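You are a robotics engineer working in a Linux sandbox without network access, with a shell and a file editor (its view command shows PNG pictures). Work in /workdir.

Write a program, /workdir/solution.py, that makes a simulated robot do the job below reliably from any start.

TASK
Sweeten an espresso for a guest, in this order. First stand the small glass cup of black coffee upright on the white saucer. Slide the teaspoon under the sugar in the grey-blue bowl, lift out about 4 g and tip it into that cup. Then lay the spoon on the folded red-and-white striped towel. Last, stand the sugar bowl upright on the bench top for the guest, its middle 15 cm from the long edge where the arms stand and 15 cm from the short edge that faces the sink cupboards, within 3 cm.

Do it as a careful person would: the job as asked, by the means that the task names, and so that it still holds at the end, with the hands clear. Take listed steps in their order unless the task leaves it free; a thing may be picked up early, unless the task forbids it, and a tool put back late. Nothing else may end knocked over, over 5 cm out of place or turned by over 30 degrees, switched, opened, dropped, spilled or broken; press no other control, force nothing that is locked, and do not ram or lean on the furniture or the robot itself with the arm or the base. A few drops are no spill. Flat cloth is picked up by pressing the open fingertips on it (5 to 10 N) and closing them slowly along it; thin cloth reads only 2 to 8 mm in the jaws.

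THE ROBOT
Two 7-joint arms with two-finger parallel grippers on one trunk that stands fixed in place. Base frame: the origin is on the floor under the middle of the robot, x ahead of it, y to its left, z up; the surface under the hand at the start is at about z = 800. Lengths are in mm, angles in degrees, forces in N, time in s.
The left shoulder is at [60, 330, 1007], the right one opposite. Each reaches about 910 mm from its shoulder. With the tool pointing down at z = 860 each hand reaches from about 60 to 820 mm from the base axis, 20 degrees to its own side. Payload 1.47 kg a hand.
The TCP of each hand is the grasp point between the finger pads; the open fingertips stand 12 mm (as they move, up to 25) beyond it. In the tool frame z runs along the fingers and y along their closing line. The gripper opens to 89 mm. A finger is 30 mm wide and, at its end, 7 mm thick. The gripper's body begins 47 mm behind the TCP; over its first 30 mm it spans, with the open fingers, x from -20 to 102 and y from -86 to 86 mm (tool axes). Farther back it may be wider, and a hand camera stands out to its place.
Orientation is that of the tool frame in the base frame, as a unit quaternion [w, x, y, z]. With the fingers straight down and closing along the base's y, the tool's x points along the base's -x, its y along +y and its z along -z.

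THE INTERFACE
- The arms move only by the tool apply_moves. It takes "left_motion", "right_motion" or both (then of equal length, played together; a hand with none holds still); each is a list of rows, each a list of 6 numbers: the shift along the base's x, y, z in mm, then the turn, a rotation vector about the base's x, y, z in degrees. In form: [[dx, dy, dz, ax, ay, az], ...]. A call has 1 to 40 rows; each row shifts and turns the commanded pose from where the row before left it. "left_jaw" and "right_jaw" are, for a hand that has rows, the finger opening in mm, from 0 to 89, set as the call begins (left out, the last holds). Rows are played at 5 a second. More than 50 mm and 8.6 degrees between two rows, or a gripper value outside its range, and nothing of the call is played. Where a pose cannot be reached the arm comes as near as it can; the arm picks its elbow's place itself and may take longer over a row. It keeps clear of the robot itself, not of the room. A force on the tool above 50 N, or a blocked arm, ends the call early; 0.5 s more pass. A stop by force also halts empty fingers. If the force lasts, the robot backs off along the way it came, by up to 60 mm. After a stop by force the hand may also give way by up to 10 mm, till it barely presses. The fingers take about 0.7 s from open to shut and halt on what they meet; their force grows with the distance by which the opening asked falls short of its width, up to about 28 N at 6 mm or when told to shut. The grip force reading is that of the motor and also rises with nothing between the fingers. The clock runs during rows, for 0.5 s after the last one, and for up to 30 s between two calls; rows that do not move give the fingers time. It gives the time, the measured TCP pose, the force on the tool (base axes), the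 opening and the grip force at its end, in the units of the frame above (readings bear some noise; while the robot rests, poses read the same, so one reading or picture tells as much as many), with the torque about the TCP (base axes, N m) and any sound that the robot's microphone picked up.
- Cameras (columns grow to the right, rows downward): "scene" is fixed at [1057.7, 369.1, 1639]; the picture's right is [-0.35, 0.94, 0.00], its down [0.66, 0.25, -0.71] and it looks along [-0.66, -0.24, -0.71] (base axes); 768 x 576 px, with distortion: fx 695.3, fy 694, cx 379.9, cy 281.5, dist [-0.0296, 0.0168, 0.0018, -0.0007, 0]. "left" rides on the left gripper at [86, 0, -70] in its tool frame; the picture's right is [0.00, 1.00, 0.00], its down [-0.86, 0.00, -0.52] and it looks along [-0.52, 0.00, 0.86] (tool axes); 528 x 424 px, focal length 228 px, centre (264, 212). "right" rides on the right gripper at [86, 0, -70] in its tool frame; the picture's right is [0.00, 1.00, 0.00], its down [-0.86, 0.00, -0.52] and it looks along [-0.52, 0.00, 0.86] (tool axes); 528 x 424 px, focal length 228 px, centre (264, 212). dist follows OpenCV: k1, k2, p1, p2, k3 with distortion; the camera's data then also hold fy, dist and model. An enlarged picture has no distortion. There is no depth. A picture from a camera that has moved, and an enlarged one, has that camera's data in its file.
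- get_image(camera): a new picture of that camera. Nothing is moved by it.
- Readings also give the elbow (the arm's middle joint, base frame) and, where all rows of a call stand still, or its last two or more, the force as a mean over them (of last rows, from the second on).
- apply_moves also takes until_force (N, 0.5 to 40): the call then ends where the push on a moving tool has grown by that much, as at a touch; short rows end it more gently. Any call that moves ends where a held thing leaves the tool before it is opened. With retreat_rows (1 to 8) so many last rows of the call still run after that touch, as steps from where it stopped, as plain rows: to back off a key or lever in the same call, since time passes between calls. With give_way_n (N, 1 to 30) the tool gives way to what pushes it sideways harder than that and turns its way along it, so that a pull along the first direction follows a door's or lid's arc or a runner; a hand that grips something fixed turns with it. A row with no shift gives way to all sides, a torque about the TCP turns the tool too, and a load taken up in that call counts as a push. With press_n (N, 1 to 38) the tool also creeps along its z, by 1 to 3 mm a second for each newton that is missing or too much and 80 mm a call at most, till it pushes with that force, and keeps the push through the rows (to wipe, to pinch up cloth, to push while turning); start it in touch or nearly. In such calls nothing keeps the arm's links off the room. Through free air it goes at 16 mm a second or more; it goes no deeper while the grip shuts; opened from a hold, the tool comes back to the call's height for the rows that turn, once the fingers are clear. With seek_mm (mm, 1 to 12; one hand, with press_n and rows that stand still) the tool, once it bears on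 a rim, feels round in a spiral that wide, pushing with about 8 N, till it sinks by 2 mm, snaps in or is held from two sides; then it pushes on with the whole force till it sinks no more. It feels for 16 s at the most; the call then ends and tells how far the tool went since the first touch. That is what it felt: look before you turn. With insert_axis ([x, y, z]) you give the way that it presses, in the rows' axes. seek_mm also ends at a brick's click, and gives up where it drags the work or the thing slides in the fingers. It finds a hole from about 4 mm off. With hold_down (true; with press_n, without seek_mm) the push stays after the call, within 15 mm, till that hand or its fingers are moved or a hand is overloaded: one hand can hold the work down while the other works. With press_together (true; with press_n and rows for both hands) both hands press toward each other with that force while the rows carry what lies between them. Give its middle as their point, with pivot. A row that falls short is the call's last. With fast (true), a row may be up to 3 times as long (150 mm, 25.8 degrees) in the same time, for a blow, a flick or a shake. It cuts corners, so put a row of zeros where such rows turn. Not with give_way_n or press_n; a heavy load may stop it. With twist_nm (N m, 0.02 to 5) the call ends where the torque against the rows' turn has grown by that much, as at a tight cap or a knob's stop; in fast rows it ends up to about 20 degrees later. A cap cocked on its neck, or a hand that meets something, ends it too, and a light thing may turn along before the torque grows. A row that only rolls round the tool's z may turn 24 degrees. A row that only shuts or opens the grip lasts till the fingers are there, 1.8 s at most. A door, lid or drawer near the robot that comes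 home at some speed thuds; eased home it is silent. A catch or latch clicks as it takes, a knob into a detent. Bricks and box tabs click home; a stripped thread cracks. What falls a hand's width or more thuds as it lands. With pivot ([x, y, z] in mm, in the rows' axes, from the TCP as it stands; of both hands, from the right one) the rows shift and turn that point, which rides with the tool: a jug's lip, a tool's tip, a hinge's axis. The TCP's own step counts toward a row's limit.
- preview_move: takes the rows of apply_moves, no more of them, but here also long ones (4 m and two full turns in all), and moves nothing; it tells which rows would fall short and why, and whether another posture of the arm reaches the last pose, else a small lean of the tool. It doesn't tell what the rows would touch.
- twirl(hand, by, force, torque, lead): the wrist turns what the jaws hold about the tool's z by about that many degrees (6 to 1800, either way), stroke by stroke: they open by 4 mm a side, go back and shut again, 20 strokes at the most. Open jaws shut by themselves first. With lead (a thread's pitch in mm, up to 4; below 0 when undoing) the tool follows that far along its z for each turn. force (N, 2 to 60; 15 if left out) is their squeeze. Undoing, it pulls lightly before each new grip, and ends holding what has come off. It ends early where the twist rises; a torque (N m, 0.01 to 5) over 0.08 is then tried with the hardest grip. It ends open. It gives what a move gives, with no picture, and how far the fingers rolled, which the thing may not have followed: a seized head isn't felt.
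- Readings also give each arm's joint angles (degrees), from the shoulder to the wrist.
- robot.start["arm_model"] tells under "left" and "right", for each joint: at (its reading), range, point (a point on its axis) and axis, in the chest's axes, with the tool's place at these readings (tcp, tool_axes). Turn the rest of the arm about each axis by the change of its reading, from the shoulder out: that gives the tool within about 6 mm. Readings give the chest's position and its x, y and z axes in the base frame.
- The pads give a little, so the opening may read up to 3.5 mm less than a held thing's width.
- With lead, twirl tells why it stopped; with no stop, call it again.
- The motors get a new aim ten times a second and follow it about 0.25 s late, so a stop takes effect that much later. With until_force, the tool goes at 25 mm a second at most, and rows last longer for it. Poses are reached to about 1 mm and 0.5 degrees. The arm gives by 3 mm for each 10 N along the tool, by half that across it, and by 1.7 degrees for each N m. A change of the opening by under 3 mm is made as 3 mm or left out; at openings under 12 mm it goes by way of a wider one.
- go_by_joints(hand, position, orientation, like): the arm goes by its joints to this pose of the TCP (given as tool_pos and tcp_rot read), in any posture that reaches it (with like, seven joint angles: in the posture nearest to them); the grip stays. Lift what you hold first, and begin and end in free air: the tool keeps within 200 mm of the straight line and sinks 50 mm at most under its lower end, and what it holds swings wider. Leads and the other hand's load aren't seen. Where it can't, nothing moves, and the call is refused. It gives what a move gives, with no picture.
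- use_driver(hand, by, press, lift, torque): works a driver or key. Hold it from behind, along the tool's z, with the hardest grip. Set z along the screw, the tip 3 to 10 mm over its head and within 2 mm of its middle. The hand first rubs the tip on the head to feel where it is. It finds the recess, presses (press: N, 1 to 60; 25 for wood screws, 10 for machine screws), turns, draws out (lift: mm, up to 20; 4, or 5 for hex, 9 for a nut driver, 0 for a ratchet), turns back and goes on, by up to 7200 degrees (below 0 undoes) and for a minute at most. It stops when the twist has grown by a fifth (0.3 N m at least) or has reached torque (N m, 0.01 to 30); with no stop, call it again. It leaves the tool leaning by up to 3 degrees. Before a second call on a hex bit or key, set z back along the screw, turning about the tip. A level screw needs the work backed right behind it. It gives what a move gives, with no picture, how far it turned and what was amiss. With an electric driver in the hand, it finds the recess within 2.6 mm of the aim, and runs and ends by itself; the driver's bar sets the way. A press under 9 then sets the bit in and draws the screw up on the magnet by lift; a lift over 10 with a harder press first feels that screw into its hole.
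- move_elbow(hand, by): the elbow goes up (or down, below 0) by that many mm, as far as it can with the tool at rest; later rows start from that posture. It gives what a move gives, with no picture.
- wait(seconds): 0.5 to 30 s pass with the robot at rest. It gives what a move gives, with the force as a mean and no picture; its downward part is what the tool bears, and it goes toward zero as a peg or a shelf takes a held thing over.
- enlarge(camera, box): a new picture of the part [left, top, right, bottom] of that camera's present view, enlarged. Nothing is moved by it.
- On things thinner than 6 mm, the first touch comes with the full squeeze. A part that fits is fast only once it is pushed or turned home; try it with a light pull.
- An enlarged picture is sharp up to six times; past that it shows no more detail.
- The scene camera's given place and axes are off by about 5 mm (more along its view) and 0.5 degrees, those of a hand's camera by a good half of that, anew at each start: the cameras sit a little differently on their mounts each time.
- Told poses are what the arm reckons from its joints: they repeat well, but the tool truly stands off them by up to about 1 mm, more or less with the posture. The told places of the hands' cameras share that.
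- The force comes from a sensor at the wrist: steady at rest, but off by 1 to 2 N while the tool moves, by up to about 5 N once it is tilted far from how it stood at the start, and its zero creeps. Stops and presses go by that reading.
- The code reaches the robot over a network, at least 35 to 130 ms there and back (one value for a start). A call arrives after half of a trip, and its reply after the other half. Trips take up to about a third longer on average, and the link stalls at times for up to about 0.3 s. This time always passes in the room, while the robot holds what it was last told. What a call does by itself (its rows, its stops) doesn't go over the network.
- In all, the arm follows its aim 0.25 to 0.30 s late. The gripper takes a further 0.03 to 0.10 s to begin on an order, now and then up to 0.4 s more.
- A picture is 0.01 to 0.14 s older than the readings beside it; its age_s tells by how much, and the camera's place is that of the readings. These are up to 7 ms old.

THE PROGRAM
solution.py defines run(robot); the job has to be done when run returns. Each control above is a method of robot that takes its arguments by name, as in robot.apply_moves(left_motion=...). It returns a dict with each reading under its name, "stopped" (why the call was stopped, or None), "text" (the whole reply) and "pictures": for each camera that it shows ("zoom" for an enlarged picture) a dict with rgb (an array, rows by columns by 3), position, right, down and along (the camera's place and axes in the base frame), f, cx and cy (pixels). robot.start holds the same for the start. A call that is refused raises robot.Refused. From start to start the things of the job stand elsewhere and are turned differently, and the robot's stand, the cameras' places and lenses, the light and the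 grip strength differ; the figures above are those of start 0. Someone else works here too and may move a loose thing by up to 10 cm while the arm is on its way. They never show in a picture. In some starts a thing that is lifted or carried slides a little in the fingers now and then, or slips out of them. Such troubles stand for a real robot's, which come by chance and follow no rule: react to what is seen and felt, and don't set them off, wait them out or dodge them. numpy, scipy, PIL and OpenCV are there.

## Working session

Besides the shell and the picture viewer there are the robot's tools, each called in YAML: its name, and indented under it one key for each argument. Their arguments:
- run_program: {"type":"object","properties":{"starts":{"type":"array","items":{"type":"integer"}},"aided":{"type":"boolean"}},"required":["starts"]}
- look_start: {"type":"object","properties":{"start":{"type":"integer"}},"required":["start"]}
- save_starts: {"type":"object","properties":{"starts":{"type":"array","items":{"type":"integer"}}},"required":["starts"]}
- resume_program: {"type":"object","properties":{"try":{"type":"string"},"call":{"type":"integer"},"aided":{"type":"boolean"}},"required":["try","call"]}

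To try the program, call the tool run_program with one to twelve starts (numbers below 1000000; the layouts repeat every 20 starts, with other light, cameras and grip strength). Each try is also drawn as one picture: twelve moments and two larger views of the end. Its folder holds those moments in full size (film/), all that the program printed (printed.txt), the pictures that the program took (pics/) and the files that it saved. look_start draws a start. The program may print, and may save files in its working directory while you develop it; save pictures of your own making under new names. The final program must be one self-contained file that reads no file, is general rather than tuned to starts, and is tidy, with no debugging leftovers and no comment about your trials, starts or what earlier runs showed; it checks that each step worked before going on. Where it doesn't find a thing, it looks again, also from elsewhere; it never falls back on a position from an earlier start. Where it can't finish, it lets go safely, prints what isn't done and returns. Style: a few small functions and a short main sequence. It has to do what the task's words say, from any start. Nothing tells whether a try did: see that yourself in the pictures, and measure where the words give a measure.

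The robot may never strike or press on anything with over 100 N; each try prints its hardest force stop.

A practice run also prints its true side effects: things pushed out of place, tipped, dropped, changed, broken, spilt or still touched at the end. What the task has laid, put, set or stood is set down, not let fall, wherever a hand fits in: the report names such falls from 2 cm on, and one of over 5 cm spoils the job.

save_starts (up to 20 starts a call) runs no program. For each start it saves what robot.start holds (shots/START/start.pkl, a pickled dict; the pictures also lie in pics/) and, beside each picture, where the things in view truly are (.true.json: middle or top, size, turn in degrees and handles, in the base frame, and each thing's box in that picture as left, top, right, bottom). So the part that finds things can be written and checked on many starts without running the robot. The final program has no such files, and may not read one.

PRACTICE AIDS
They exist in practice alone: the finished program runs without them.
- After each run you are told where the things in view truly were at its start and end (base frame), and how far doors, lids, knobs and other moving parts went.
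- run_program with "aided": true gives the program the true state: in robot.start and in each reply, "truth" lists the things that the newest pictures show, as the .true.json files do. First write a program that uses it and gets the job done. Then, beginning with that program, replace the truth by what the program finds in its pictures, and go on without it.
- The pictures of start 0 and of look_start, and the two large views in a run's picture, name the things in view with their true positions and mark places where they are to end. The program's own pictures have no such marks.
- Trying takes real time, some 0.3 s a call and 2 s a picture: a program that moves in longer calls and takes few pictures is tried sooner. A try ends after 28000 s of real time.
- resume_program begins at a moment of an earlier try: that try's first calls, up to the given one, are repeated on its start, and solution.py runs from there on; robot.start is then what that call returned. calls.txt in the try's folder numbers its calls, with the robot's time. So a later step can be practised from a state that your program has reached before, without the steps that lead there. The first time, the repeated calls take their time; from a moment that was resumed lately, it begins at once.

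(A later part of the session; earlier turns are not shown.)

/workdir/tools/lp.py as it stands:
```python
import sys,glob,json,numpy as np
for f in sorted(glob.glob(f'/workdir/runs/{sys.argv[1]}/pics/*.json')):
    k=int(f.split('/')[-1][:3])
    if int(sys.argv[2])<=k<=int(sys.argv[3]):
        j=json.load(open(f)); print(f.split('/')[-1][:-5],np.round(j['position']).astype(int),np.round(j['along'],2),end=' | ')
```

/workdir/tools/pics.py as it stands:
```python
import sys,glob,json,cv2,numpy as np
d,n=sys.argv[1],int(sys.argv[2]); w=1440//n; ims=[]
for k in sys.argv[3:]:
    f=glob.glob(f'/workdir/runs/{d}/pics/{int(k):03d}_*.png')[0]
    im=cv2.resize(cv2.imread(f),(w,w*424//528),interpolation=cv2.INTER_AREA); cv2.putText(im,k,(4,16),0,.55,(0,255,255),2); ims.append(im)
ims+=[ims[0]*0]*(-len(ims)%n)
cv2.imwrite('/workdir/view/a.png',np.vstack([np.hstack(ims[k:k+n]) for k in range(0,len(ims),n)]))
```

run_program:
  starts: [424,425,426,427,428,429,430,431,432,433,434,435]

```text
start 424: the program ran to its end; ended at 303 s after 152 calls; force stops 0; side effects: none; picture: runs/048_start424/film.png
truly, at the start (base frame, mm): small glass cup middle [615.0, 347.0, 838.0], turned 23.0 degrees; saucer middle [408.0, 219.0, 810.0], turned -77.0 degrees; teaspoon middle [435.0, -428.0, 807.0], turned 114.0 degrees; sugar bowl middle [450.0, -100.0, 883.0], turned -90.0 degrees; folded tea towel middle [673.0, 42.0, 808.0], turned 29.0 degrees; coffee bench front top [470.0, 470.0, 800.0], turned -90.0 degrees; sugar box middle [450.0, -100.0, 827.0], turned -90.0 degrees; cup size dial middle [682.0, 695.0, 1063.0], turned to -50.0 degrees (shut -50.0, open 50.0); steam machine brew button middle [688.0, 697.0, 1031.0], slid to -0.0 (shut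 0.0, open 2.0); folding cup shelf middle [651.0, 778.0, 945.0], turned to 92.0 degrees (shut 0.0, open 92.0); steam machine capsule lid middle [727.0, 757.0, 1105.0], turned to -0.0 degrees (shut 0.0, open 100.0); steam wand middle [721.0, 707.0, 940.0], turned to 0.0 degrees (shut 0.0, open 72.0); used vanilla coffee capsule middle [667.0, 637.0, 814.0], turned -86.0 degrees
truly, at the end (base frame, mm): small glass cup middle [416.0, 230.0, 844.0], turned 52.0 degrees; saucer middle [408.0, 219.0, 810.0], turned -77.0 degrees; teaspoon middle [652.0, 27.0, 823.0], turned 31.0 degrees; sugar bowl middle [481.0, -330.0, 829.0], turned -90.0 degrees; folded tea towel middle [673.0, 43.0, 808.0], turned 29.0 degrees; coffee bench front top [470.0, 470.0, 800.0], turned -90.0 degrees; sugar box middle [450.0, -100.0, 827.0], turned -90.0 degrees; decaf coffee capsule middle [824.0, -166.0, 818.0], turned 55.0 degrees; steel waste bowl middle [870.0, -370.0, 835.0], turned -90.0 degrees; cup size dial middle [682.0, 695.0, 1063.0], turned to -50.0 degrees (shut -50.0, open 50.0); steam machine brew button middle [688.0, 697.0, 1031.0], slid to -0.0 (shut 0.0, open 2.0); vanilla coffee capsule middle [872.0, -219.0, 818.0], turned 105.0 degrees; used vanilla coffee capsule middle [667.0, 637.0, 814.0], turned -86.0 degrees; decaf coffee capsule middle [873.0, -168.0, 818.0], turned -180.0 degrees; wooden capsule tray middle [875.0, -145.0, 809.0], turned -93.0 degrees; dark coffee capsule middle [833.0, -71.0, 818.0], turned -38.0 degrees
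truly, parts that move: cup size dial turns from -50 (shut) to 50 (open) degrees: -50 at the start, -50 to -50 on the way, -50 at the end; steam machine brew button slides from 0 (shut) to 2 (open) mm: -0 at the start, -0 to -0 on the way, -0 at the end; folding cup shelf turns from 0 (shut) to 92 (open) degrees: 92 at the start, 92 to 92 on the way, 92 at the end; steam machine capsule lid turns from 0 (shut) to 100 (open) degrees: -0 at the start, -0 to -0 on the way, -0 at the end; steam wand turns from 0 (shut) to 72 (open) degrees: 0 at the start, 0 to 0 on the way, 0 at the end; froth dial turns from -60 (shut) to 60 (open) degrees: 60 at the start, 60 to 60 on the way, 60 at the end; latte machine capsule lid turns from 0 (shut) to 85 (open) degrees: -0 at the start, -0 to -0 on the way, -0 at the end
The job is done.

start 425: the program ran to its end; ended at 402 s after 211 calls; force stops 0; side effects: none; picture: runs/048_start425/film.png
truly, at the start (base frame, mm): small glass cup middle [638.0, 425.0, 838.0], turned -84.0 degrees; saucer middle [526.0, 150.0, 810.0], turned 82.0 degrees; teaspoon middle [442.0, -181.0, 807.0], turned -164.0 degrees; sugar bowl middle [450.0, -50.0, 883.0], turned -90.0 degrees; folded tea towel middle [660.0, -259.0, 808.0], turned 24.0 degrees; coffee bench front top [470.0, 520.0, 800.0], turned -90.0 degrees; sugar box middle [450.0, -50.0, 827.0], turned -90.0 degrees
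truly, at the end (base frame, mm): small glass cup middle [516.0, 142.0, 844.0], turned -136.0 degrees; saucer middle [526.0, 150.0, 810.0], turned 82.0 degrees; teaspoon middle [661.0, -258.0, 824.0], turned 8.0 degrees; sugar bowl middle [482.0, -276.0, 829.0], turned -92.0 degrees; folded tea towel middle [660.0, -258.0, 808.0], turned 24.0 degrees; coffee bench front top [470.0, 520.0, 800.0], turned -90.0 degrees; sugar box middle [450.0, -50.0, 827.0], turned -90.0 degrees; decaf coffee capsule middle [824.0, -116.0, 818.0], turned 55.0 degrees; steel waste bowl middle [870.0, -320.0, 835.0], turned -90.0 degrees; used dark coffee capsule middle [867.0, -301.0, 817.0], turned -90.0 degrees; used mild coffee capsule middle [874.0, -340.0, 817.0], turned -20.0 degrees; vanilla coffee capsule middle [872.0, -169.0, 818.0], turned 105.0 degrees; decaf coffee capsule middle [873.0, -118.0, 818.0], turned -180.0 degrees; wooden capsule tray middle [875.0, -95.0, 809.0], turned -93.0 degrees; dark coffee capsule middle [833.0, -21.0, 818.0], turned -38.0 degrees; used vanilla coffee capsule middle [667.0, 687.0, 814.0], turned -86.0 degrees
truly, parts that move: milk spout turns from 0 (shut) to 75 (open) degrees: 0 at the start, 0 to 0 on the way, 0 at the end; froth dial turns from -60 (shut) to 60 (open) degrees: 60 at the start, 60 to 60 on the way, 60 at the end; latte machine capsule lid turns from 0 (shut) to 85 (open) degrees: -0 at the start, -0 to -0 on the way, -0 at the end; frother button slides from 0 (shut) to 2 (open) mm: -0 at the start, -0 to -0 on the way, -0 at the end; espresso button slides from 0 (shut) to 2 (open) mm: -0 at the start, -0 to -0 on the way, -0 at the end
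The spoon slipped out of the left hand.
The job is done.

start 426: the program ran to its end; ended at 265 s after 140 calls; force stops 0; side effects: none; picture: runs/048_start426/film.png
truly, at the start (base frame, mm): small glass cup middle [674.0, 202.0, 838.0], turned -161.0 degrees; saucer middle [504.0, 395.0, 810.0], turned -171.0 degrees; teaspoon middle [445.0, -350.0, 807.0], turned -55.0 degrees; sugar bowl middle [450.0, -50.0, 883.0], turned -90.0 degrees; folded tea towel middle [665.0, -143.0, 808.0], turned 9.0 degrees; coffee bench front top [470.0, 520.0, 800.0], turned -90.0 degrees; cup size dial middle [682.0, 745.0, 1063.0], turned to -50.0 degrees (shut -50.0, open 50.0); steam machine brew button middle [688.0, 747.0, 1031.0], slid to -0.0 (shut 0.0, open 2.0); sugar box middle [450.0, -50.0, 827.0], turned -90.0 degrees; folding cup shelf middle [651.0, 828.0, 945.0], turned to 92.0 degrees (shut 0.0, open 92.0); steam wand middle [721.0, 757.0, 940.0], turned to 0.0 degrees (shut 0.0, open 72.0); used vanilla coffee capsule middle [667.0, 687.0, 814.0], turned -86.0 degrees; steam machine capsule lid middle [727.0, 807.0, 1105.0], turned to -0.0 degrees (shut 0.0, open 100.0); steam machine drip tray middle [692.0, 783.0, 828.0], turned -55.0 degrees; double-wall glass mug middle [802.0, 684.0, 852.0], turned 56.0 degrees; steam machine power switch middle [792.0, 782.0, 873.0], turned to 22.0 degrees (shut -22.0, open 22.0)
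truly, at the end (base frame, mm): small glass cup middle [497.0, 388.0, 844.0], turned -129.0 degrees; saucer middle [504.0, 395.0, 810.0], turned -171.0 degrees; teaspoon middle [663.0, -145.0, 824.0], turned 18.0 degrees; sugar bowl middle [484.0, -280.0, 829.0], turned -91.0 degrees; folded tea towel middle [665.0, -143.0, 808.0], turned 9.0 degrees; sugar box middle [450.0, -50.0, 827.0], turned -90.0 degrees; decaf coffee capsule middle [824.0, -116.0, 818.0], turned 55.0 degrees; steel waste bowl middle [870.0, -320.0, 835.0], turned -90.0 degrees; used dark coffee capsule middle [867.0, -301.0, 817.0], turned -90.0 degrees; vanilla coffee capsule middle [872.0, -169.0, 818.0], turned 105.0 degrees; decaf coffee capsule middle [873.0, -118.0, 818.0], turned -180.0 degrees; cup size dial middle [682.0, 745.0, 1063.0], turned to -50.0 degrees (shut -50.0, open 50.0); wooden capsule tray middle [875.0, -95.0, 809.0], turned -93.0 degrees; dark coffee capsule middle [833.0, -21.0, 818.0], turned -38.0 degrees; steam machine brew button middle [688.0, 747.0, 1031.0], slid to -0.0 (shut 0.0, open 2.0); vanilla coffee capsule middle [918.0, -169.0, 818.0], turned -101.0 degrees
truly, parts that move: cup size dial turns from -50 (shut) to 50 (open) degrees: -50 at the start, -50 to -50 on the way, -50 at the end; steam machine brew button slides from 0 (shut) to 2 (open) mm: -0 at the start, -0 to -0 on the way, -0 at the end; folding cup shelf turns from 0 (shut) to 92 (open) degrees: 92 at the start, 92 to 92 on the way, 92 at the end; steam wand turns from 0 (shut) to 72 (open) degrees: 0 at the start, 0 to 0 on the way, 0 at the end; steam machine capsule lid turns from 0 (shut) to 100 (open) degrees: -0 at the start, -0 to -0 on the way, -0 at the end; steam machine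 power switch turns from -22 (shut) to 22 (open) degrees: 22 at the start, 22 to 22 on the way, 22 at the end; froth dial turns from -60 (shut) to 60 (open) degrees: 60 at the start, 60 to 60 on the way, 60 at the end; latte machine capsule lid turns from 0 (shut) to 85 (open) degrees: -0 at the start, -0 to -0 on the way, -0 at the end
The job is done.

start 427: the program ran to its end; ended at 243 s after 129 calls; force stops 0; side effects: none; picture: runs/048_start427/film.png
truly, at the start (base frame, mm): small glass cup middle [700.0, 472.0, 838.0], turned -160.0 degrees; saucer middle [433.0, 385.0, 810.0], turned 20.0 degrees; teaspoon middle [412.0, -246.0, 807.0], turned 156.0 degrees; sugar bowl middle [450.0, -50.0, 883.0], turned -90.0 degrees; folded tea towel middle [647.0, -90.0, 808.0], turned 5.0 degrees; coffee bench front top [470.0, 520.0, 800.0], turned -90.0 degrees; sugar box middle [450.0, -50.0, 827.0], turned -90.0 degrees; cup size dial middle [682.0, 745.0, 1063.0], turned to -50.0 degrees (shut -50.0, open 50.0); steam machine brew button middle [688.0, 747.0, 1031.0], slid to -0.0 (shut 0.0, open 2.0); folding cup shelf middle [651.0, 828.0, 945.0], turned to 92.0 degrees (shut 0.0, open 92.0); steam machine capsule lid middle [727.0, 807.0, 1105.0], turned to -0.0 degrees (shut 0.0, open 100.0)
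truly, at the end (base frame, mm): small glass cup middle [426.0, 375.0, 844.0], turned -121.0 degrees; saucer middle [433.0, 385.0, 810.0], turned 20.0 degrees; teaspoon middle [649.0, -90.0, 824.0], turned 22.0 degrees; sugar bowl middle [485.0, -280.0, 829.0], turned -91.0 degrees; folded tea towel middle [647.0, -91.0, 808.0], turned 5.0 degrees; coffee bench front top [470.0, 520.0, 800.0], turned -90.0 degrees; sugar box middle [450.0, -50.0, 827.0], turned -90.0 degrees; steel waste bowl middle [870.0, -320.0, 835.0], turned -90.0 degrees; decaf coffee capsule middle [824.0, -116.0, 818.0], turned 55.0 degrees; vanilla coffee capsule middle [872.0, -169.0, 818.0], turned 105.0 degrees; decaf coffee capsule middle [873.0, -118.0, 818.0], turned -180.0 degrees; cup size dial middle [682.0, 745.0, 1063.0], turned to -50.0 degrees (shut -50.0, open 50.0); wooden capsule tray middle [875.0, -95.0, 809.0], turned -93.0 degrees; dark coffee capsule middle [833.0, -21.0, 818.0], turned -38.0 degrees; steam machine brew button middle [688.0, 747.0, 1031.0], slid to -0.0 (shut 0.0, open 2.0); vanilla coffee capsule middle [918.0, -169.0, 818.0], turned -101.0 degrees
truly, parts that move: cup size dial turns from -50 (shut) to 50 (open) degrees: -50 at the start, -50 to -50 on the way, -50 at the end; steam machine brew button slides from 0 (shut) to 2 (open) mm: -0 at the start, -0 to -0 on the way, -0 at the end; folding cup shelf turns from 0 (shut) to 92 (open) degrees: 92 at the start, 92 to 92 on the way, 92 at the end; steam machine capsule lid turns from 0 (shut) to 100 (open) degrees: -0 at the start, -0 to -0 on the way, -0 at the end; froth dial turns from -60 (shut) to 60 (open) degrees: 60 at the start, 60 to 60 on the way, 60 at the end; latte machine capsule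 lid turns from 0 (shut) to 85 (open) degrees: -0 at the start, -0 to -0 on the way, -0 at the end; steam wand turns from 0 (shut) to 72 (open) degrees: 0 at the start, 0 to 0 on the way, 0 at the end
The job is done.

start 428: the program ran to its end; ended at 234 s after 129 calls; force stops 0; side effects: none; picture: runs/048_start428/film.png
truly, at the start (base frame, mm): small glass cup middle [676.0, 284.0, 838.0], turned 164.0 degrees; saucer middle [455.0, 337.0, 810.0], turned 49.0 degrees; teaspoon middle [584.0, -365.0, 807.0], turned 42.0 degrees; sugar bowl middle [450.0, -50.0, 883.0], turned -90.0 degrees; folded tea towel middle [646.0, -136.0, 808.0], turned 149.0 degrees; coffee bench front top [470.0, 520.0, 800.0], turned -90.0 degrees; sugar box middle [450.0, -50.0, 827.0], turned -90.0 degrees; steam wand middle [721.0, 757.0, 940.0], turned to 0.0 degrees (shut 0.0, open 72.0); used vanilla coffee capsule middle [667.0, 687.0, 814.0], turned -86.0 degrees
truly, at the end (base frame, mm): small glass cup middle [447.0, 344.0, 844.0], turned 134.0 degrees; saucer middle [455.0, 337.0, 810.0], turned 49.0 degrees; teaspoon middle [651.0, -132.0, 824.0], turned 19.0 degrees; sugar bowl middle [488.0, -279.0, 829.0], turned -92.0 degrees; folded tea towel middle [646.0, -136.0, 808.0], turned 149.0 degrees; coffee bench front top [470.0, 520.0, 800.0], turned -90.0 degrees; sugar box middle [450.0, -50.0, 827.0], turned -90.0 degrees; decaf coffee capsule middle [824.0, -116.0, 818.0], turned 55.0 degrees; steel waste bowl middle [870.0, -320.0, 835.0], turned -90.0 degrees; used dark coffee capsule middle [867.0, -301.0, 817.0], turned -90.0 degrees; used mild coffee capsule middle [874.0, -340.0, 817.0], turned -20.0 degrees; vanilla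 coffee capsule middle [872.0, -169.0, 818.0], turned 105.0 degrees; decaf coffee capsule middle [873.0, -118.0, 818.0], turned -180.0 degrees; wooden capsule tray middle [875.0, -95.0, 809.0], turned -93.0 degrees; dark coffee capsule middle [833.0, -21.0, 818.0], turned -38.0 degrees; vanilla coffee capsule middle [918.0, -169.0, 818.0], turned -101.0 degrees
truly, parts that move: steam wand turns from 0 (shut) to 72 (open) degrees: 0 at the start, 0 to 0 on the way, 0 at the end; milk spout turns from 0 (shut) to 75 (open) degrees: 0 at the start, 0 to 0 on the way, 0 at the end; froth dial turns from -60 (shut) to 60 (open) degrees: 60 at the start, 60 to 60 on the way, 60 at the end; latte machine capsule lid turns from 0 (shut) to 85 (open) degrees: -0 at the start, -0 to -0 on the way, -0 at the end; long coffee button slides from 0 (shut) to 2 (open) mm: -0 at the start, -0 to -0 on the way, -0 at the end; latte button slides from 0 (shut) to 2 (open) mm: -0 at the start, -0 to -0 on the way, -0 at the end
The job is done.

start 429: the program ran to its end; ended at 276 s after 147 calls; force stops 0; side effects: none; picture: runs/048_start429/film.png
truly, at the start (base frame, mm): small glass cup middle [717.0, 223.0, 838.0], turned -173.0 degrees; saucer middle [384.0, 318.0, 810.0], turned -17.0 degrees; teaspoon middle [407.0, -302.0, 807.0], turned 172.0 degrees; sugar bowl middle [400.0, -50.0, 883.0], turned -90.0 degrees; folded tea towel middle [619.0, -71.0, 808.0], turned -84.0 degrees; coffee bench front top [420.0, 520.0, 800.0], turned -90.0 degrees; sugar box middle [400.0, -50.0, 827.0], turned -90.0 degrees; milk spout middle [832.0, 232.0, 979.0], turned to 0.0 degrees (shut 0.0, open 75.0); froth dial middle [842.0, 186.0,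 1029.0], turned to 60.0 degrees (shut -60.0, open 60.0); milk container lid middle [851.0, 179.0, 951.0], turned -98.0 degrees; clear milk container middle [852.0, 179.0, 924.0], turned -98.0 degrees; decaf coffee capsule middle [774.0, -116.0, 818.0], turned 55.0 degrees; latte machine capsule lid middle [903.0, 256.0, 1044.0], turned to -0.0 degrees (shut 0.0, open 85.0)
truly, at the end (base frame, mm): small glass cup middle [382.0, 307.0, 844.0], turned -103.0 degrees; saucer middle [384.0, 318.0, 810.0], turned -17.0 degrees; teaspoon middle [615.0, -74.0, 824.0], turned 24.0 degrees; sugar bowl middle [426.0, -280.0, 829.0], turned -89.0 degrees; folded tea towel middle [619.0, -72.0, 808.0], turned -83.0 degrees; coffee bench front top [420.0, 520.0, 800.0], turned -90.0 degrees; sugar box middle [400.0, -50.0, 827.0], turned -90.0 degrees; decaf coffee capsule middle [774.0, -116.0, 818.0], turned 55.0 degrees; steel waste bowl middle [820.0, -320.0, 835.0], turned -90.0 degrees; vanilla coffee capsule middle [822.0, -169.0, 818.0], turned 105.0 degrees; double-wall glass mug middle [807.0, 463.0, 852.0], turned -6.0 degrees; used vanilla coffee capsule middle [617.0, 687.0, 814.0], turned -86.0 degrees; decaf coffee capsule middle [823.0, -118.0, 818.0], turned -180.0 degrees; wooden capsule tray middle [825.0, -95.0, 809.0], turned -93.0 degrees; dark coffee capsule middle [783.0, -21.0, 818.0], turned -38.0 degrees; mild coffee capsule middle [827.0, -69.0, 818.0], turned 104.0 degrees
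truly, parts that move: milk spout turns from 0 (shut) to 75 (open) degrees: 0 at the start, 0 to 0 on the way, 0 at the end; froth dial turns from -60 (shut) to 60 (open) degrees: 60 at the start, 60 to 60 on the way, 60 at the end; latte machine capsule lid turns from 0 (shut) to 85 (open) degrees: -0 at the start, -0 to -0 on the way, -0 at the end; frother button slides from 0 (shut) to 2 (open) mm: -0 at the start, -0 to -0 on the way, -0 at the end; espresso button slides from 0 (shut) to 2 (open) mm: -0 at the start, -0 to -0 on the way, -0 at the end; long coffee button slides from 0 (shut) to 2 (open) mm: -0 at the start, -0 to -0 on the way, -0 at the end; latte button slides from 0 (shut) to 2 (open) mm: -0 at the start, -0 to -0 on the way, -0 at the end; hot milk button slides from 0 (shut) to 2 (open) mm: -0 at the start, -0 to -0 on the way, -0 at the end
The job is done.

start 430: the program ran to its end; ended at 1185 s after 708 calls; force stops 0; side effects: none; picture: runs/048_start430/film.png
truly, at the start (base frame, mm): small glass cup middle [660.0, 314.0, 838.0], turned 130.0 degrees; saucer middle [360.0, 441.0, 810.0], turned 174.0 degrees; teaspoon middle [396.0, -306.0, 807.0], turned -3.0 degrees; sugar bowl middle [400.0, 0.0, 883.0], turned -90.0 degrees; folded tea towel middle [602.0, -39.0, 808.0], turned -108.0 degrees; coffee bench front top [420.0, 570.0, 800.0], turned -90.0 degrees; sugar box middle [400.0, 0.0, 827.0], turned -90.0 degrees; folding cup shelf middle [601.0, 878.0, 945.0], turned to 92.0 degrees (shut 0.0, open 92.0); used vanilla coffee capsule middle [618.0, 737.0, 814.0], turned -86.0 degrees; steam wand middle [671.0, 807.0, 940.0], turned to 0.0 degrees (shut 0.0, open 72.0); steam machine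 drip tray middle [642.0, 833.0, 828.0], turned -55.0 degrees
truly, at the end (base frame, mm): small glass cup middle [361.0, 451.0, 844.0], turned 88.0 degrees; saucer middle [360.0, 441.0, 810.0], turned 174.0 degrees; teaspoon middle [382.0, -150.0, 807.0], turned -63.0 degrees; sugar bowl middle [400.0, 1.0, 883.0], turned -89.0 degrees; folded tea towel middle [602.0, -39.0, 808.0], turned -108.0 degrees; coffee bench front top [420.0, 570.0, 800.0], turned -90.0 degrees; double-wall glass mug middle [807.0, 513.0, 852.0], turned -6.0 degrees; froth dial middle [842.0, 236.0, 1029.0], turned to 60.0 degrees (shut -60.0, open 60.0); milk container lid middle [851.0, 229.0, 951.0], turned -98.0 degrees; steel waste bowl middle [820.0, -270.0, 835.0], turned -90.0 degrees; used vanilla coffee capsule middle [618.0, 737.0, 814.0], turned -86.0 degrees
truly, parts that move: folding cup shelf turns from 0 (shut) to 92 (open) degrees: 92 at the start, 92 to 92 on the way, 92 at the end; steam wand turns from 0 (shut) to 72 (open) degrees: 0 at the start, 0 to 0 on the way, 0 at the end; froth dial turns from -60 (shut) to 60 (open) degrees: 60 at the start, 60 to 60 on the way, 60 at the end; latte machine capsule lid turns from 0 (shut) to 85 (open) degrees: -0 at the start, -0 to -0 on the way, -0 at the end; espresso button slides from 0 (shut) to 2 (open) mm: -0 at the start, -0 to -0 on the way, -0 at the end; long coffee button slides from 0 (shut) to 2 (open) mm: -0 at the start, -0 to -0 on the way, -0 at the end; latte button slides from 0 (shut) to 2 (open) mm: -0 at the start, -0 to -0 on the way, -0 at the end; frother button slides from 0 (shut) to 2 (open) mm: -0 at the start, -0 to -0 on the way, -0 at the end
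The spoon has shifted in the left hand.
The spoon was lost from sight.
The spoon was lost from sight.
The spoon was lost from sight.
The spoon was lost from sight.
The spoon was lost from sight.
The spoon was lost from sight.
The spoon was lost from sight.
The spoon was lost from sight.
The spoon was lost from sight.
The spoon was lost from sight.
The spoon was lost from sight.
Stopped: every attempt failed. Not done: tip the sugar into the cup; lay the spoon on the towel; stand the sugar bowl in its place

start 431: the program ran to its end; ended at 264 s after 141 calls; force stops 0; side effects: none; picture: runs/048_start431/film.png
truly, at the start (base frame, mm): small glass cup middle [776.0, 287.0, 838.0], turned -167.0 degrees; saucer middle [537.0, 363.0, 810.0], turned 168.0 degrees; teaspoon middle [404.0, -266.0, 807.0], turned 92.0 degrees; sugar bowl middle [500.0, -100.0, 883.0], turned -90.0 degrees; folded tea towel middle [690.0, -117.0, 808.0], turned -109.0 degrees; coffee bench front top [520.0, 470.0, 800.0], turned -90.0 degrees; sugar box middle [500.0, -100.0, 827.0], turned -90.0 degrees; cup size dial middle [732.0, 695.0, 1063.0], turned to -50.0 degrees (shut -50.0, open 50.0); steam machine brew button middle [738.0, 697.0, 1031.0], slid to -0.0 (shut 0.0, open 2.0); folding cup shelf middle [701.0, 779.0, 945.0], turned to 92.0 degrees (shut 0.0, open 92.0); used vanilla coffee capsule middle [717.0, 637.0, 814.0], turned -86.0 degrees
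truly, at the end (base frame, mm): small glass cup middle [528.0, 357.0, 844.0], turned -142.0 degrees; saucer middle [537.0, 363.0, 810.0], turned 168.0 degrees; teaspoon middle [687.0, -119.0, 824.0], turned 19.0 degrees; sugar bowl middle [528.0, -329.0, 829.0], turned -90.0 degrees; folded tea towel middle [690.0, -117.0, 808.0], turned -110.0 degrees; sugar box middle [500.0, -100.0, 827.0], turned -90.0 degrees; decaf coffee capsule middle [874.0, -166.0, 818.0], turned 55.0 degrees; steel waste bowl middle [920.0, -370.0, 835.0], turned -90.0 degrees; vanilla coffee capsule middle [922.0, -219.0, 818.0], turned 105.0 degrees; cup size dial middle [732.0, 695.0, 1063.0], turned to -50.0 degrees (shut -50.0, open 50.0); decaf coffee capsule middle [923.0, -168.0, 818.0], turned -180.0 degrees; steam machine brew button middle [738.0, 697.0, 1031.0], slid to -0.0 (shut 0.0, open 2.0); used vanilla coffee capsule middle [717.0, 637.0, 814.0], turned -86.0 degrees; wooden capsule tray middle [925.0, -145.0, 809.0], turned -93.0 degrees; dark coffee capsule middle [883.0, -71.0, 818.0], turned -38.0 degrees; vanilla coffee capsule middle [968.0, -218.0, 818.0], turned -101.0 degrees
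truly, parts that move: cup size dial turns from -50 (shut) to 50 (open) degrees: -50 at the start, -50 to -50 on the way, -50 at the end; steam machine brew button slides from 0 (shut) to 2 (open) mm: -0 at the start, -0 to -0 on the way, -0 at the end; folding cup shelf turns from 0 (shut) to 92 (open) degrees: 92 at the start, 92 to 92 on the way, 92 at the end; froth dial turns from -60 (shut) to 60 (open) degrees: 60 at the start, 60 to 60 on the way, 60 at the end; latte machine capsule lid turns from 0 (shut) to 85 (open) degrees: -0 at the start, -0 to -0 on the way, -0 at the end; steam wand turns from 0 (shut) to 72 (open) degrees: 0 at the start, 0 to 0 on the way, 0 at the end
The job is done.

start 432: the program ran to its end; ended at 231 s after 129 calls; force stops 0; side effects: none; picture: runs/048_start432/film.png
truly, at the start (base frame, mm): small glass cup middle [658.0, 445.0, 838.0], turned -1.0 degrees; saucer middle [438.0, 326.0, 810.0], turned -101.0 degrees; teaspoon middle [563.0, -222.0, 807.0], turned 120.0 degrees; sugar bowl middle [450.0, 0.0, 883.0], turned -90.0 degrees; folded tea towel middle [645.0, 2.0, 808.0], turned -134.0 degrees; coffee bench front top [470.0, 570.0, 800.0], turned -90.0 degrees; sugar box middle [450.0, 0.0, 827.0], turned -90.0 degrees; cup size dial middle [682.0, 795.0, 1063.0], turned to -50.0 degrees (shut -50.0, open 50.0); decaf coffee capsule middle [824.0, -66.0, 818.0], turned 55.0 degrees
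truly, at the end (base frame, mm): small glass cup middle [445.0, 315.0, 844.0], turned -55.0 degrees; saucer middle [438.0, 326.0, 810.0], turned -101.0 degrees; teaspoon middle [649.0, 1.0, 824.0], turned 29.0 degrees; sugar bowl middle [482.0, -234.0, 829.0], turned -89.0 degrees; folded tea towel middle [645.0, 2.0, 808.0], turned -134.0 degrees; coffee bench front top [470.0, 570.0, 800.0], turned -90.0 degrees; sugar box middle [450.0, 0.0, 827.0], turned -90.0 degrees; steel waste bowl middle [870.0, -270.0, 835.0], turned -90.0 degrees; decaf coffee capsule middle [824.0, -66.0, 818.0], turned 55.0 degrees; vanilla coffee capsule middle [872.0, -119.0, 818.0], turned 105.0 degrees; decaf coffee capsule middle [873.0, -68.0, 818.0], turned -180.0 degrees; wooden capsule tray middle [875.0, -45.0, 809.0], turned -93.0 degrees; dark coffee capsule middle [833.0, 29.0, 818.0], turned -38.0 degrees; vanilla coffee capsule middle [918.0, -119.0, 818.0], turned -101.0 degrees; mild coffee capsule middle [877.0, -19.0, 818.0], turned 104.0 degrees
truly, parts that move: cup size dial turns from -50 (shut) to 50 (open) degrees: -50 at the start, -50 to -50 on the way, -50 at the end; milk spout turns from 0 (shut) to 75 (open) degrees: 0 at the start, 0 to 0 on the way, 0 at the end; froth dial turns from -60 (shut) to 60 (open) degrees: 60 at the start, 60 to 60 on the way, 60 at the end; latte machine capsule lid turns from 0 (shut) to 85 (open) degrees: -0 at the start, -0 to -0 on the way, -0 at the end
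The job is done.

start 433: the program ran to its end; ended at 330 s after 169 calls; force stops 0; side effects: none; picture: runs/048_start433/film.png
truly, at the start (base frame, mm): small glass cup middle [723.0, 235.0, 838.0], turned 155.0 degrees; saucer middle [458.0, 378.0, 810.0], turned -147.0 degrees; teaspoon middle [483.0, -184.0, 807.0], turned 173.0 degrees; sugar bowl middle [450.0, -50.0, 883.0], turned -90.0 degrees; folded tea towel middle [642.0, -27.0, 808.0], turned 170.0 degrees; coffee bench front top [470.0, 520.0, 800.0], turned -90.0 degrees; sugar box middle [450.0, -50.0, 827.0], turned -90.0 degrees
truly, at the end (base frame, mm): small glass cup middle [449.0, 386.0, 844.0], turned 137.0 degrees; saucer middle [458.0, 378.0, 810.0], turned -147.0 degrees; teaspoon middle [647.0, -22.0, 824.0], turned 27.0 degrees; sugar bowl middle [487.0, -279.0, 829.0], turned -94.0 degrees; folded tea towel middle [642.0, -27.0, 808.0], turned 170.0 degrees; coffee bench front top [470.0, 520.0, 800.0], turned -90.0 degrees; sugar box middle [450.0, -50.0, 827.0], turned -90.0 degrees; steel waste bowl middle [870.0, -320.0, 835.0], turned -90.0 degrees; decaf coffee capsule middle [824.0, -116.0, 818.0], turned 55.0 degrees; vanilla coffee capsule middle [872.0, -169.0, 818.0], turned 105.0 degrees; decaf coffee capsule middle [873.0, -118.0, 818.0], turned -180.0 degrees; wooden capsule tray middle [875.0, -95.0, 809.0], turned -93.0 degrees; cup size dial middle [682.0, 745.0, 1063.0], turned to -50.0 degrees (shut -50.0, open 50.0); dark coffee capsule middle [833.0, -21.0, 818.0], turned -38.0 degrees; steam machine brew button middle [688.0, 747.0, 1031.0], slid to -0.0 (shut 0.0, open 2.0); mild coffee capsule middle [877.0, -69.0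, 818.0], turned 104.0 degrees
truly, parts that move: froth dial turns from -60 (shut) to 60 (open) degrees: 60 at the start, 60 to 60 on the way, 60 at the end; latte machine capsule lid turns from 0 (shut) to 85 (open) degrees: -0 at the start, -0 to -0 on the way, -0 at the end; cup size dial turns from -50 (shut) to 50 (open) degrees: -50 at the start, -50 to -50 on the way, -50 at the end; steam machine brew button slides from 0 (shut) to 2 (open) mm: -0 at the start, -0 to -0 on the way, -0 at the end
The job is done.

start 434: the program ran to its end; ended at 362 s after 197 calls; force stops 0; side effects: none; picture: runs/048_start434/film.png
truly, at the start (base frame, mm): small glass cup middle [624.0, 308.0, 838.0], turned 68.0 degrees; saucer middle [358.0, 201.0, 810.0], turned 4.0 degrees; teaspoon middle [348.0, -300.0, 807.0], turned -94.0 degrees; sugar bowl middle [400.0, 0.0, 883.0], turned -90.0 degrees; folded tea towel middle [600.0, -51.0, 808.0], turned -93.0 degrees; coffee bench front top [420.0, 570.0, 800.0], turned -90.0 degrees; sugar box middle [400.0, 0.0, 827.0], turned -90.0 degrees; cup size dial middle [632.0, 795.0, 1063.0], turned to -50.0 degrees (shut -50.0, open 50.0); steam machine brew button middle [638.0, 797.0, 1031.0], slid to -0.0 (shut 0.0, open 2.0); folding cup shelf middle [601.0, 878.0, 945.0], turned to 92.0 degrees (shut 0.0, open 92.0); used vanilla coffee capsule middle [618.0, 737.0, 814.0], turned -86.0 degrees; steam wand middle [671.0, 807.0, 940.0], turned to 0.0 degrees (shut 0.0, open 72.0); steam machine drip tray middle [642.0, 833.0, 828.0], turned -55.0 degrees
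truly, at the end (base frame, mm): small glass cup middle [356.0, 215.0, 844.0], turned 91.0 degrees; saucer middle [358.0, 201.0, 810.0], turned 4.0 degrees; teaspoon middle [601.0, -53.0, 824.0], turned 31.0 degrees; sugar bowl middle [425.0, -232.0, 829.0], turned -88.0 degrees; folded tea towel middle [600.0, -51.0, 808.0], turned -93.0 degrees; coffee bench front top [420.0, 570.0, 800.0], turned -90.0 degrees; sugar box middle [400.0, 0.0, 827.0], turned -90.0 degrees; decaf coffee capsule middle [774.0, -66.0, 818.0], turned 55.0 degrees; steel waste bowl middle [820.0, -270.0, 835.0], turned -90.0 degrees; used dark coffee capsule middle [817.0, -251.0, 817.0], turned -90.0 degrees; used mild coffee capsule middle [824.0, -290.0, 817.0], turned -20.0 degrees; vanilla coffee capsule middle [822.0, -119.0, 818.0], turned 105.0 degrees; double-wall glass mug middle [807.0, 513.0, 852.0], turned -6.0 degrees; decaf coffee capsule middle [823.0, -68.0, 818.0], turned -180.0 degrees; froth dial middle [842.0, 236.0, 1029.0], turned to 60.0 degrees (shut -60.0, open 60.0); wooden capsule tray middle [825.0, -45.0, 809.0], turned -93.0 degrees
truly, parts that move: cup size dial turns from -50 (shut) to 50 (open) degrees: -50 at the start, -50 to -50 on the way, -50 at the end; steam machine brew button slides from 0 (shut) to 2 (open) mm: -0 at the start, -0 to -0 on the way, -0 at the end; folding cup shelf turns from 0 (shut) to 92 (open) degrees: 92 at the start, 92 to 92 on the way, 92 at the end; steam wand turns from 0 (shut) to 72 (open) degrees: 0 at the start, 0 to 0 on the way, 0 at the end; froth dial turns from -60 (shut) to 60 (open) degrees: 60 at the start, 60 to 60 on the way, 60 at the end; latte machine capsule lid turns from 0 (shut) to 85 (open) degrees: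 -0 at the start, -0 to -0 on the way, -0 at the end; frother button slides from 0 (shut) to 2 (open) mm: -0 at the start, -0 to -0 on the way, -0 at the end
The spoon slipped out of the right hand.
The spoon slipped out of the right hand.
The job is done.

start 435: the program ran to its end; ended at 309 s after 177 calls; force stops 0; side effects: none; picture: runs/048_start435/film.png
truly, at the start (base frame, mm): small glass cup middle [706.0, 405.0, 838.0], turned -76.0 degrees; saucer middle [458.0, 176.0, 810.0], turned 28.0 degrees; teaspoon middle [436.0, -234.0, 807.0], turned 111.0 degrees; sugar bowl middle [500.0, -50.0, 883.0], turned -90.0 degrees; folded tea towel middle [676.0, -100.0, 808.0], turned 92.0 degrees; coffee bench front top [520.0, 520.0, 800.0], turned -90.0 degrees; sugar box middle [500.0, -50.0, 827.0], turned -90.0 degrees; folding cup shelf middle [701.0, 828.0, 945.0], turned to 92.0 degrees (shut 0.0, open 92.0)
truly, at the end (base frame, mm): small glass cup middle [460.0, 163.0, 844.0], turned -92.0 degrees; saucer middle [458.0, 176.0, 810.0], turned 28.0 degrees; teaspoon middle [676.0, -102.0, 824.0], turned 20.0 degrees; sugar bowl middle [529.0, -282.0, 829.0], turned -89.0 degrees; folded tea towel middle [676.0, -100.0, 808.0], turned 92.0 degrees; coffee bench front top [520.0, 520.0, 800.0], turned -90.0 degrees; sugar box middle [500.0, -50.0, 827.0], turned -90.0 degrees; steel waste bowl middle [920.0, -320.0, 835.0], turned -90.0 degrees; decaf coffee capsule middle [874.0, -116.0, 818.0], turned 55.0 degrees; used dark coffee capsule middle [917.0, -301.0, 817.0], turned -90.0 degrees; used mild coffee capsule middle [924.0, -340.0, 817.0], turned -20.0 degrees; vanilla coffee capsule middle [922.0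, -169.0, 818.0], turned 105.0 degrees; decaf coffee capsule middle [923.0, -118.0, 818.0], turned -180.0 degrees; wooden capsule tray middle [925.0, -95.0, 809.0], turned -93.0 degrees; dark coffee capsule middle [883.0, -21.0, 818.0], turned -38.0 degrees; vanilla coffee capsule middle [968.0, -169.0, 818.0], turned -101.0 degrees
truly, parts that move: folding cup shelf turns from 0 (shut) to 92 (open) degrees: 92 at the start, 92 to 92 on the way, 92 at the end; milk spout turns from 0 (shut) to 75 (open) degrees: 0 at the start, 0 to 0 on the way, 0 at the end; froth dial turns from -60 (shut) to 60 (open) degrees: 60 at the start, 60 to 60 on the way, 60 at the end; latte machine capsule lid turns from 0 (shut) to 85 (open) degrees: -0 at the start, -0 to -0 on the way, -0 at the end
The cup has slid in the left hand.
The job is done.
```

```bash
cd /workdir && cmp solution.py exp/solution_final_v2.py && echo same; ls runs | tail -3; python tools/lp.py 048_start430 70 215; echo; grep -v apply_moves runs/048_start430/calls.txt | sed -n 24,90p | awk '{printf "%s %s %s; ",$1,$2,substr($4,1,3)}'
```

```text
same
048_start433
048_start434
048_start435
073_zoom [ 413 -208  979] [ 0.04 -0.09 -1.  ] | 079_zoom [ 401   95 1151] [-0.   -0.01 -1.  ] | 090_zoom [205   3 984] [ 0.69  0.   -0.73] | 092_zoom [205   3 984] [ 0.69  0.   -0.73] | 096_zoom [ 398  105 1156] [ 0.   -0.03 -1.  ] | 103_zoom [206   3 984] [ 0.69  0.   -0.73] | 105_zoom [206   3 984] [ 0.69  0.   -0.73] | 109_zoom [ 398  130 1164] [ 0.01 -0.12 -0.99] | 117_zoom [205   3 984] [ 0.69  0.   -0.73] | 139_right [ 471 -129 1150] [-0.03 -0.05 -1.  ] | 140_zoom [ 471 -130 1150] [-0.03 -0.05 -1.  ] | 142_right [ 471 -289 1150] [-0.03 -0.05 -1.  ] | 143_zoom [ 471 -289 1150] [-0.03 -0.05 -1.  ] | 146_zoom [ 422 -228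 1026] [-0.23  0.47 -0.86] | 148_zoom [ 423 -226  941] [-0.26  0.45 -0.85] | 152_zoom [ 465 -326  970] [-0.37  0.81 -0.45] | 155_zoom [ 423 -224 1025] [-0.26  0.45 -0.86] | 157_zoom [ 425 -221  940] [-0.26  0.45 -0.86] | 161_zoom [ 454 -318  982] [-0.31  0.8  -0.52] | 164_zoom [ 422 -222 1026] [-0.26  0.44 -0.86] | 166_zoom [ 420 -224  940] [-0.23  0.47 -0.85] | 168_zoom [ 418 -226  916] [-0.19  0.49 -0.85] | 172_zoom [ 466 -322  974] [-0.37  0.8  -0.47] | 175_zoom [ 424 -222 1026] [-0.27  0.44 -0.85] | 177_zoom [ 421 -224  941] [-0.24  0.46 -0.86] | 179_zoom [ 420 -229  917] [-0.19  0.48 -0.85] | 183_zoom [ 462 -290  997] [-0.39  0.69 -0.61] | 185_zoom [ 423 -220  940] [-0.28  0.44 -0.86] | 199_right [ 471 -128 1151] [-0.03 -0.06 -1.  ] | 200_zoom [ 471 -129 1150] [-0.03 -0.05 -1.  ] | 202_right [ 470 -290 1150] [-0.03 -0.04 -1.  ] | 203_zoom [ 470 -290 1150] [-0.03 -0.04 -1.  ] | 206_zoom [ 423 -227 1026] [-0.23  0.46 -0.86] | 208_zoom [ 422 -226  940] [-0.25  0.46 -0.85] | 211_zoom [ 453 -317  983] [-0.31  0.79 -0.52] | 213_zoom [ 452 -270  911] [-0.43  0.71 -0.56] | 
59 93.7 enl; 62 101.3 go_; 64 102.1 enl; 65 106.5 go_; 72 126.8 enl; 74 128.4 enl; 77 135.9 enl; 83 149.8 enl; 85 151.8 enl; 88 159.9 enl; 94 177.8 enl; 100 192.9 go_; 103 197.2 go_; 110 208.5 go_; 113 211.5 get; 114 212.4 enl; 116 214.7 get; 117 219.9 enl; 119 226.2 enl; 121 231.0 enl; 124 236.0 enl; 127 239.9 enl; 129 244.8 enl; 132 248.8 enl; 135 251.8 enl; 137 256.8 enl; 139 259.2 enl; 142 264.2 enl; 145 268.0 enl; 147 272.8 enl; 149 275.2 enl; 152 279.4 enl; 154 285.2 enl; 158 290.6 go_; 164 298.7 go_; 167 301.7 get; 168 302.6 enl; 170 304.1 get; 171 309.4 enl; 173 314.8 enl; 175 319.6 enl; 178 323.6 enl; 180 328.4 enl; 183 332.4 enl; 185 337.3 enl; 188 341.4 enl; 191 344.4 enl; 193 349.2 enl; 196 352.6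 enl; 198 357.4 enl; 200 359.8 enl; 203 364.8 enl; 206 368.7 enl; 208 373.6 enl; 212 378.8 go_; 218 386.8 go_; 221 389.8 get; 222 390.5 enl; 224 392.9 get; 225 398.1 enl; 227 404.4 enl; 229 409.4 enl; 232 412.8 enl; 234 417.6 enl; 237 421.9 enl; 239 426.8 enl; 242 431.0 enl; 
```

```bash
cd /workdir && ls && ls tools src && diff solution.py exp/solution_final_v2.py && echo same && ls runs 2>/dev/null | tail -15; python tools/pics.py 048_start430 4 143 146 148 152 157 168 179 208
```

```text
exp
pics
runs
shots
solution.py
src
start0
tools
view
src:
aided.py
arm.py
benchpour.py
cups.py
debug.py
fit.py
job.py
see.py
x.py

tools:
ana.py
base.py
clear.py
core.py
count.py
fake.py
final.sh
kin.py
lp.py
m.py
mk.sh
mont.py
pics.py
rec.py
show.py
sugar.py
sum.py
v.py
same
045_start413
046_start420
047_start420
048_start424
048_start425
048_start426
048_start427
048_start428
048_start429
048_start430
048_start431
048_start432
048_start433
048_start434
048_start435
```

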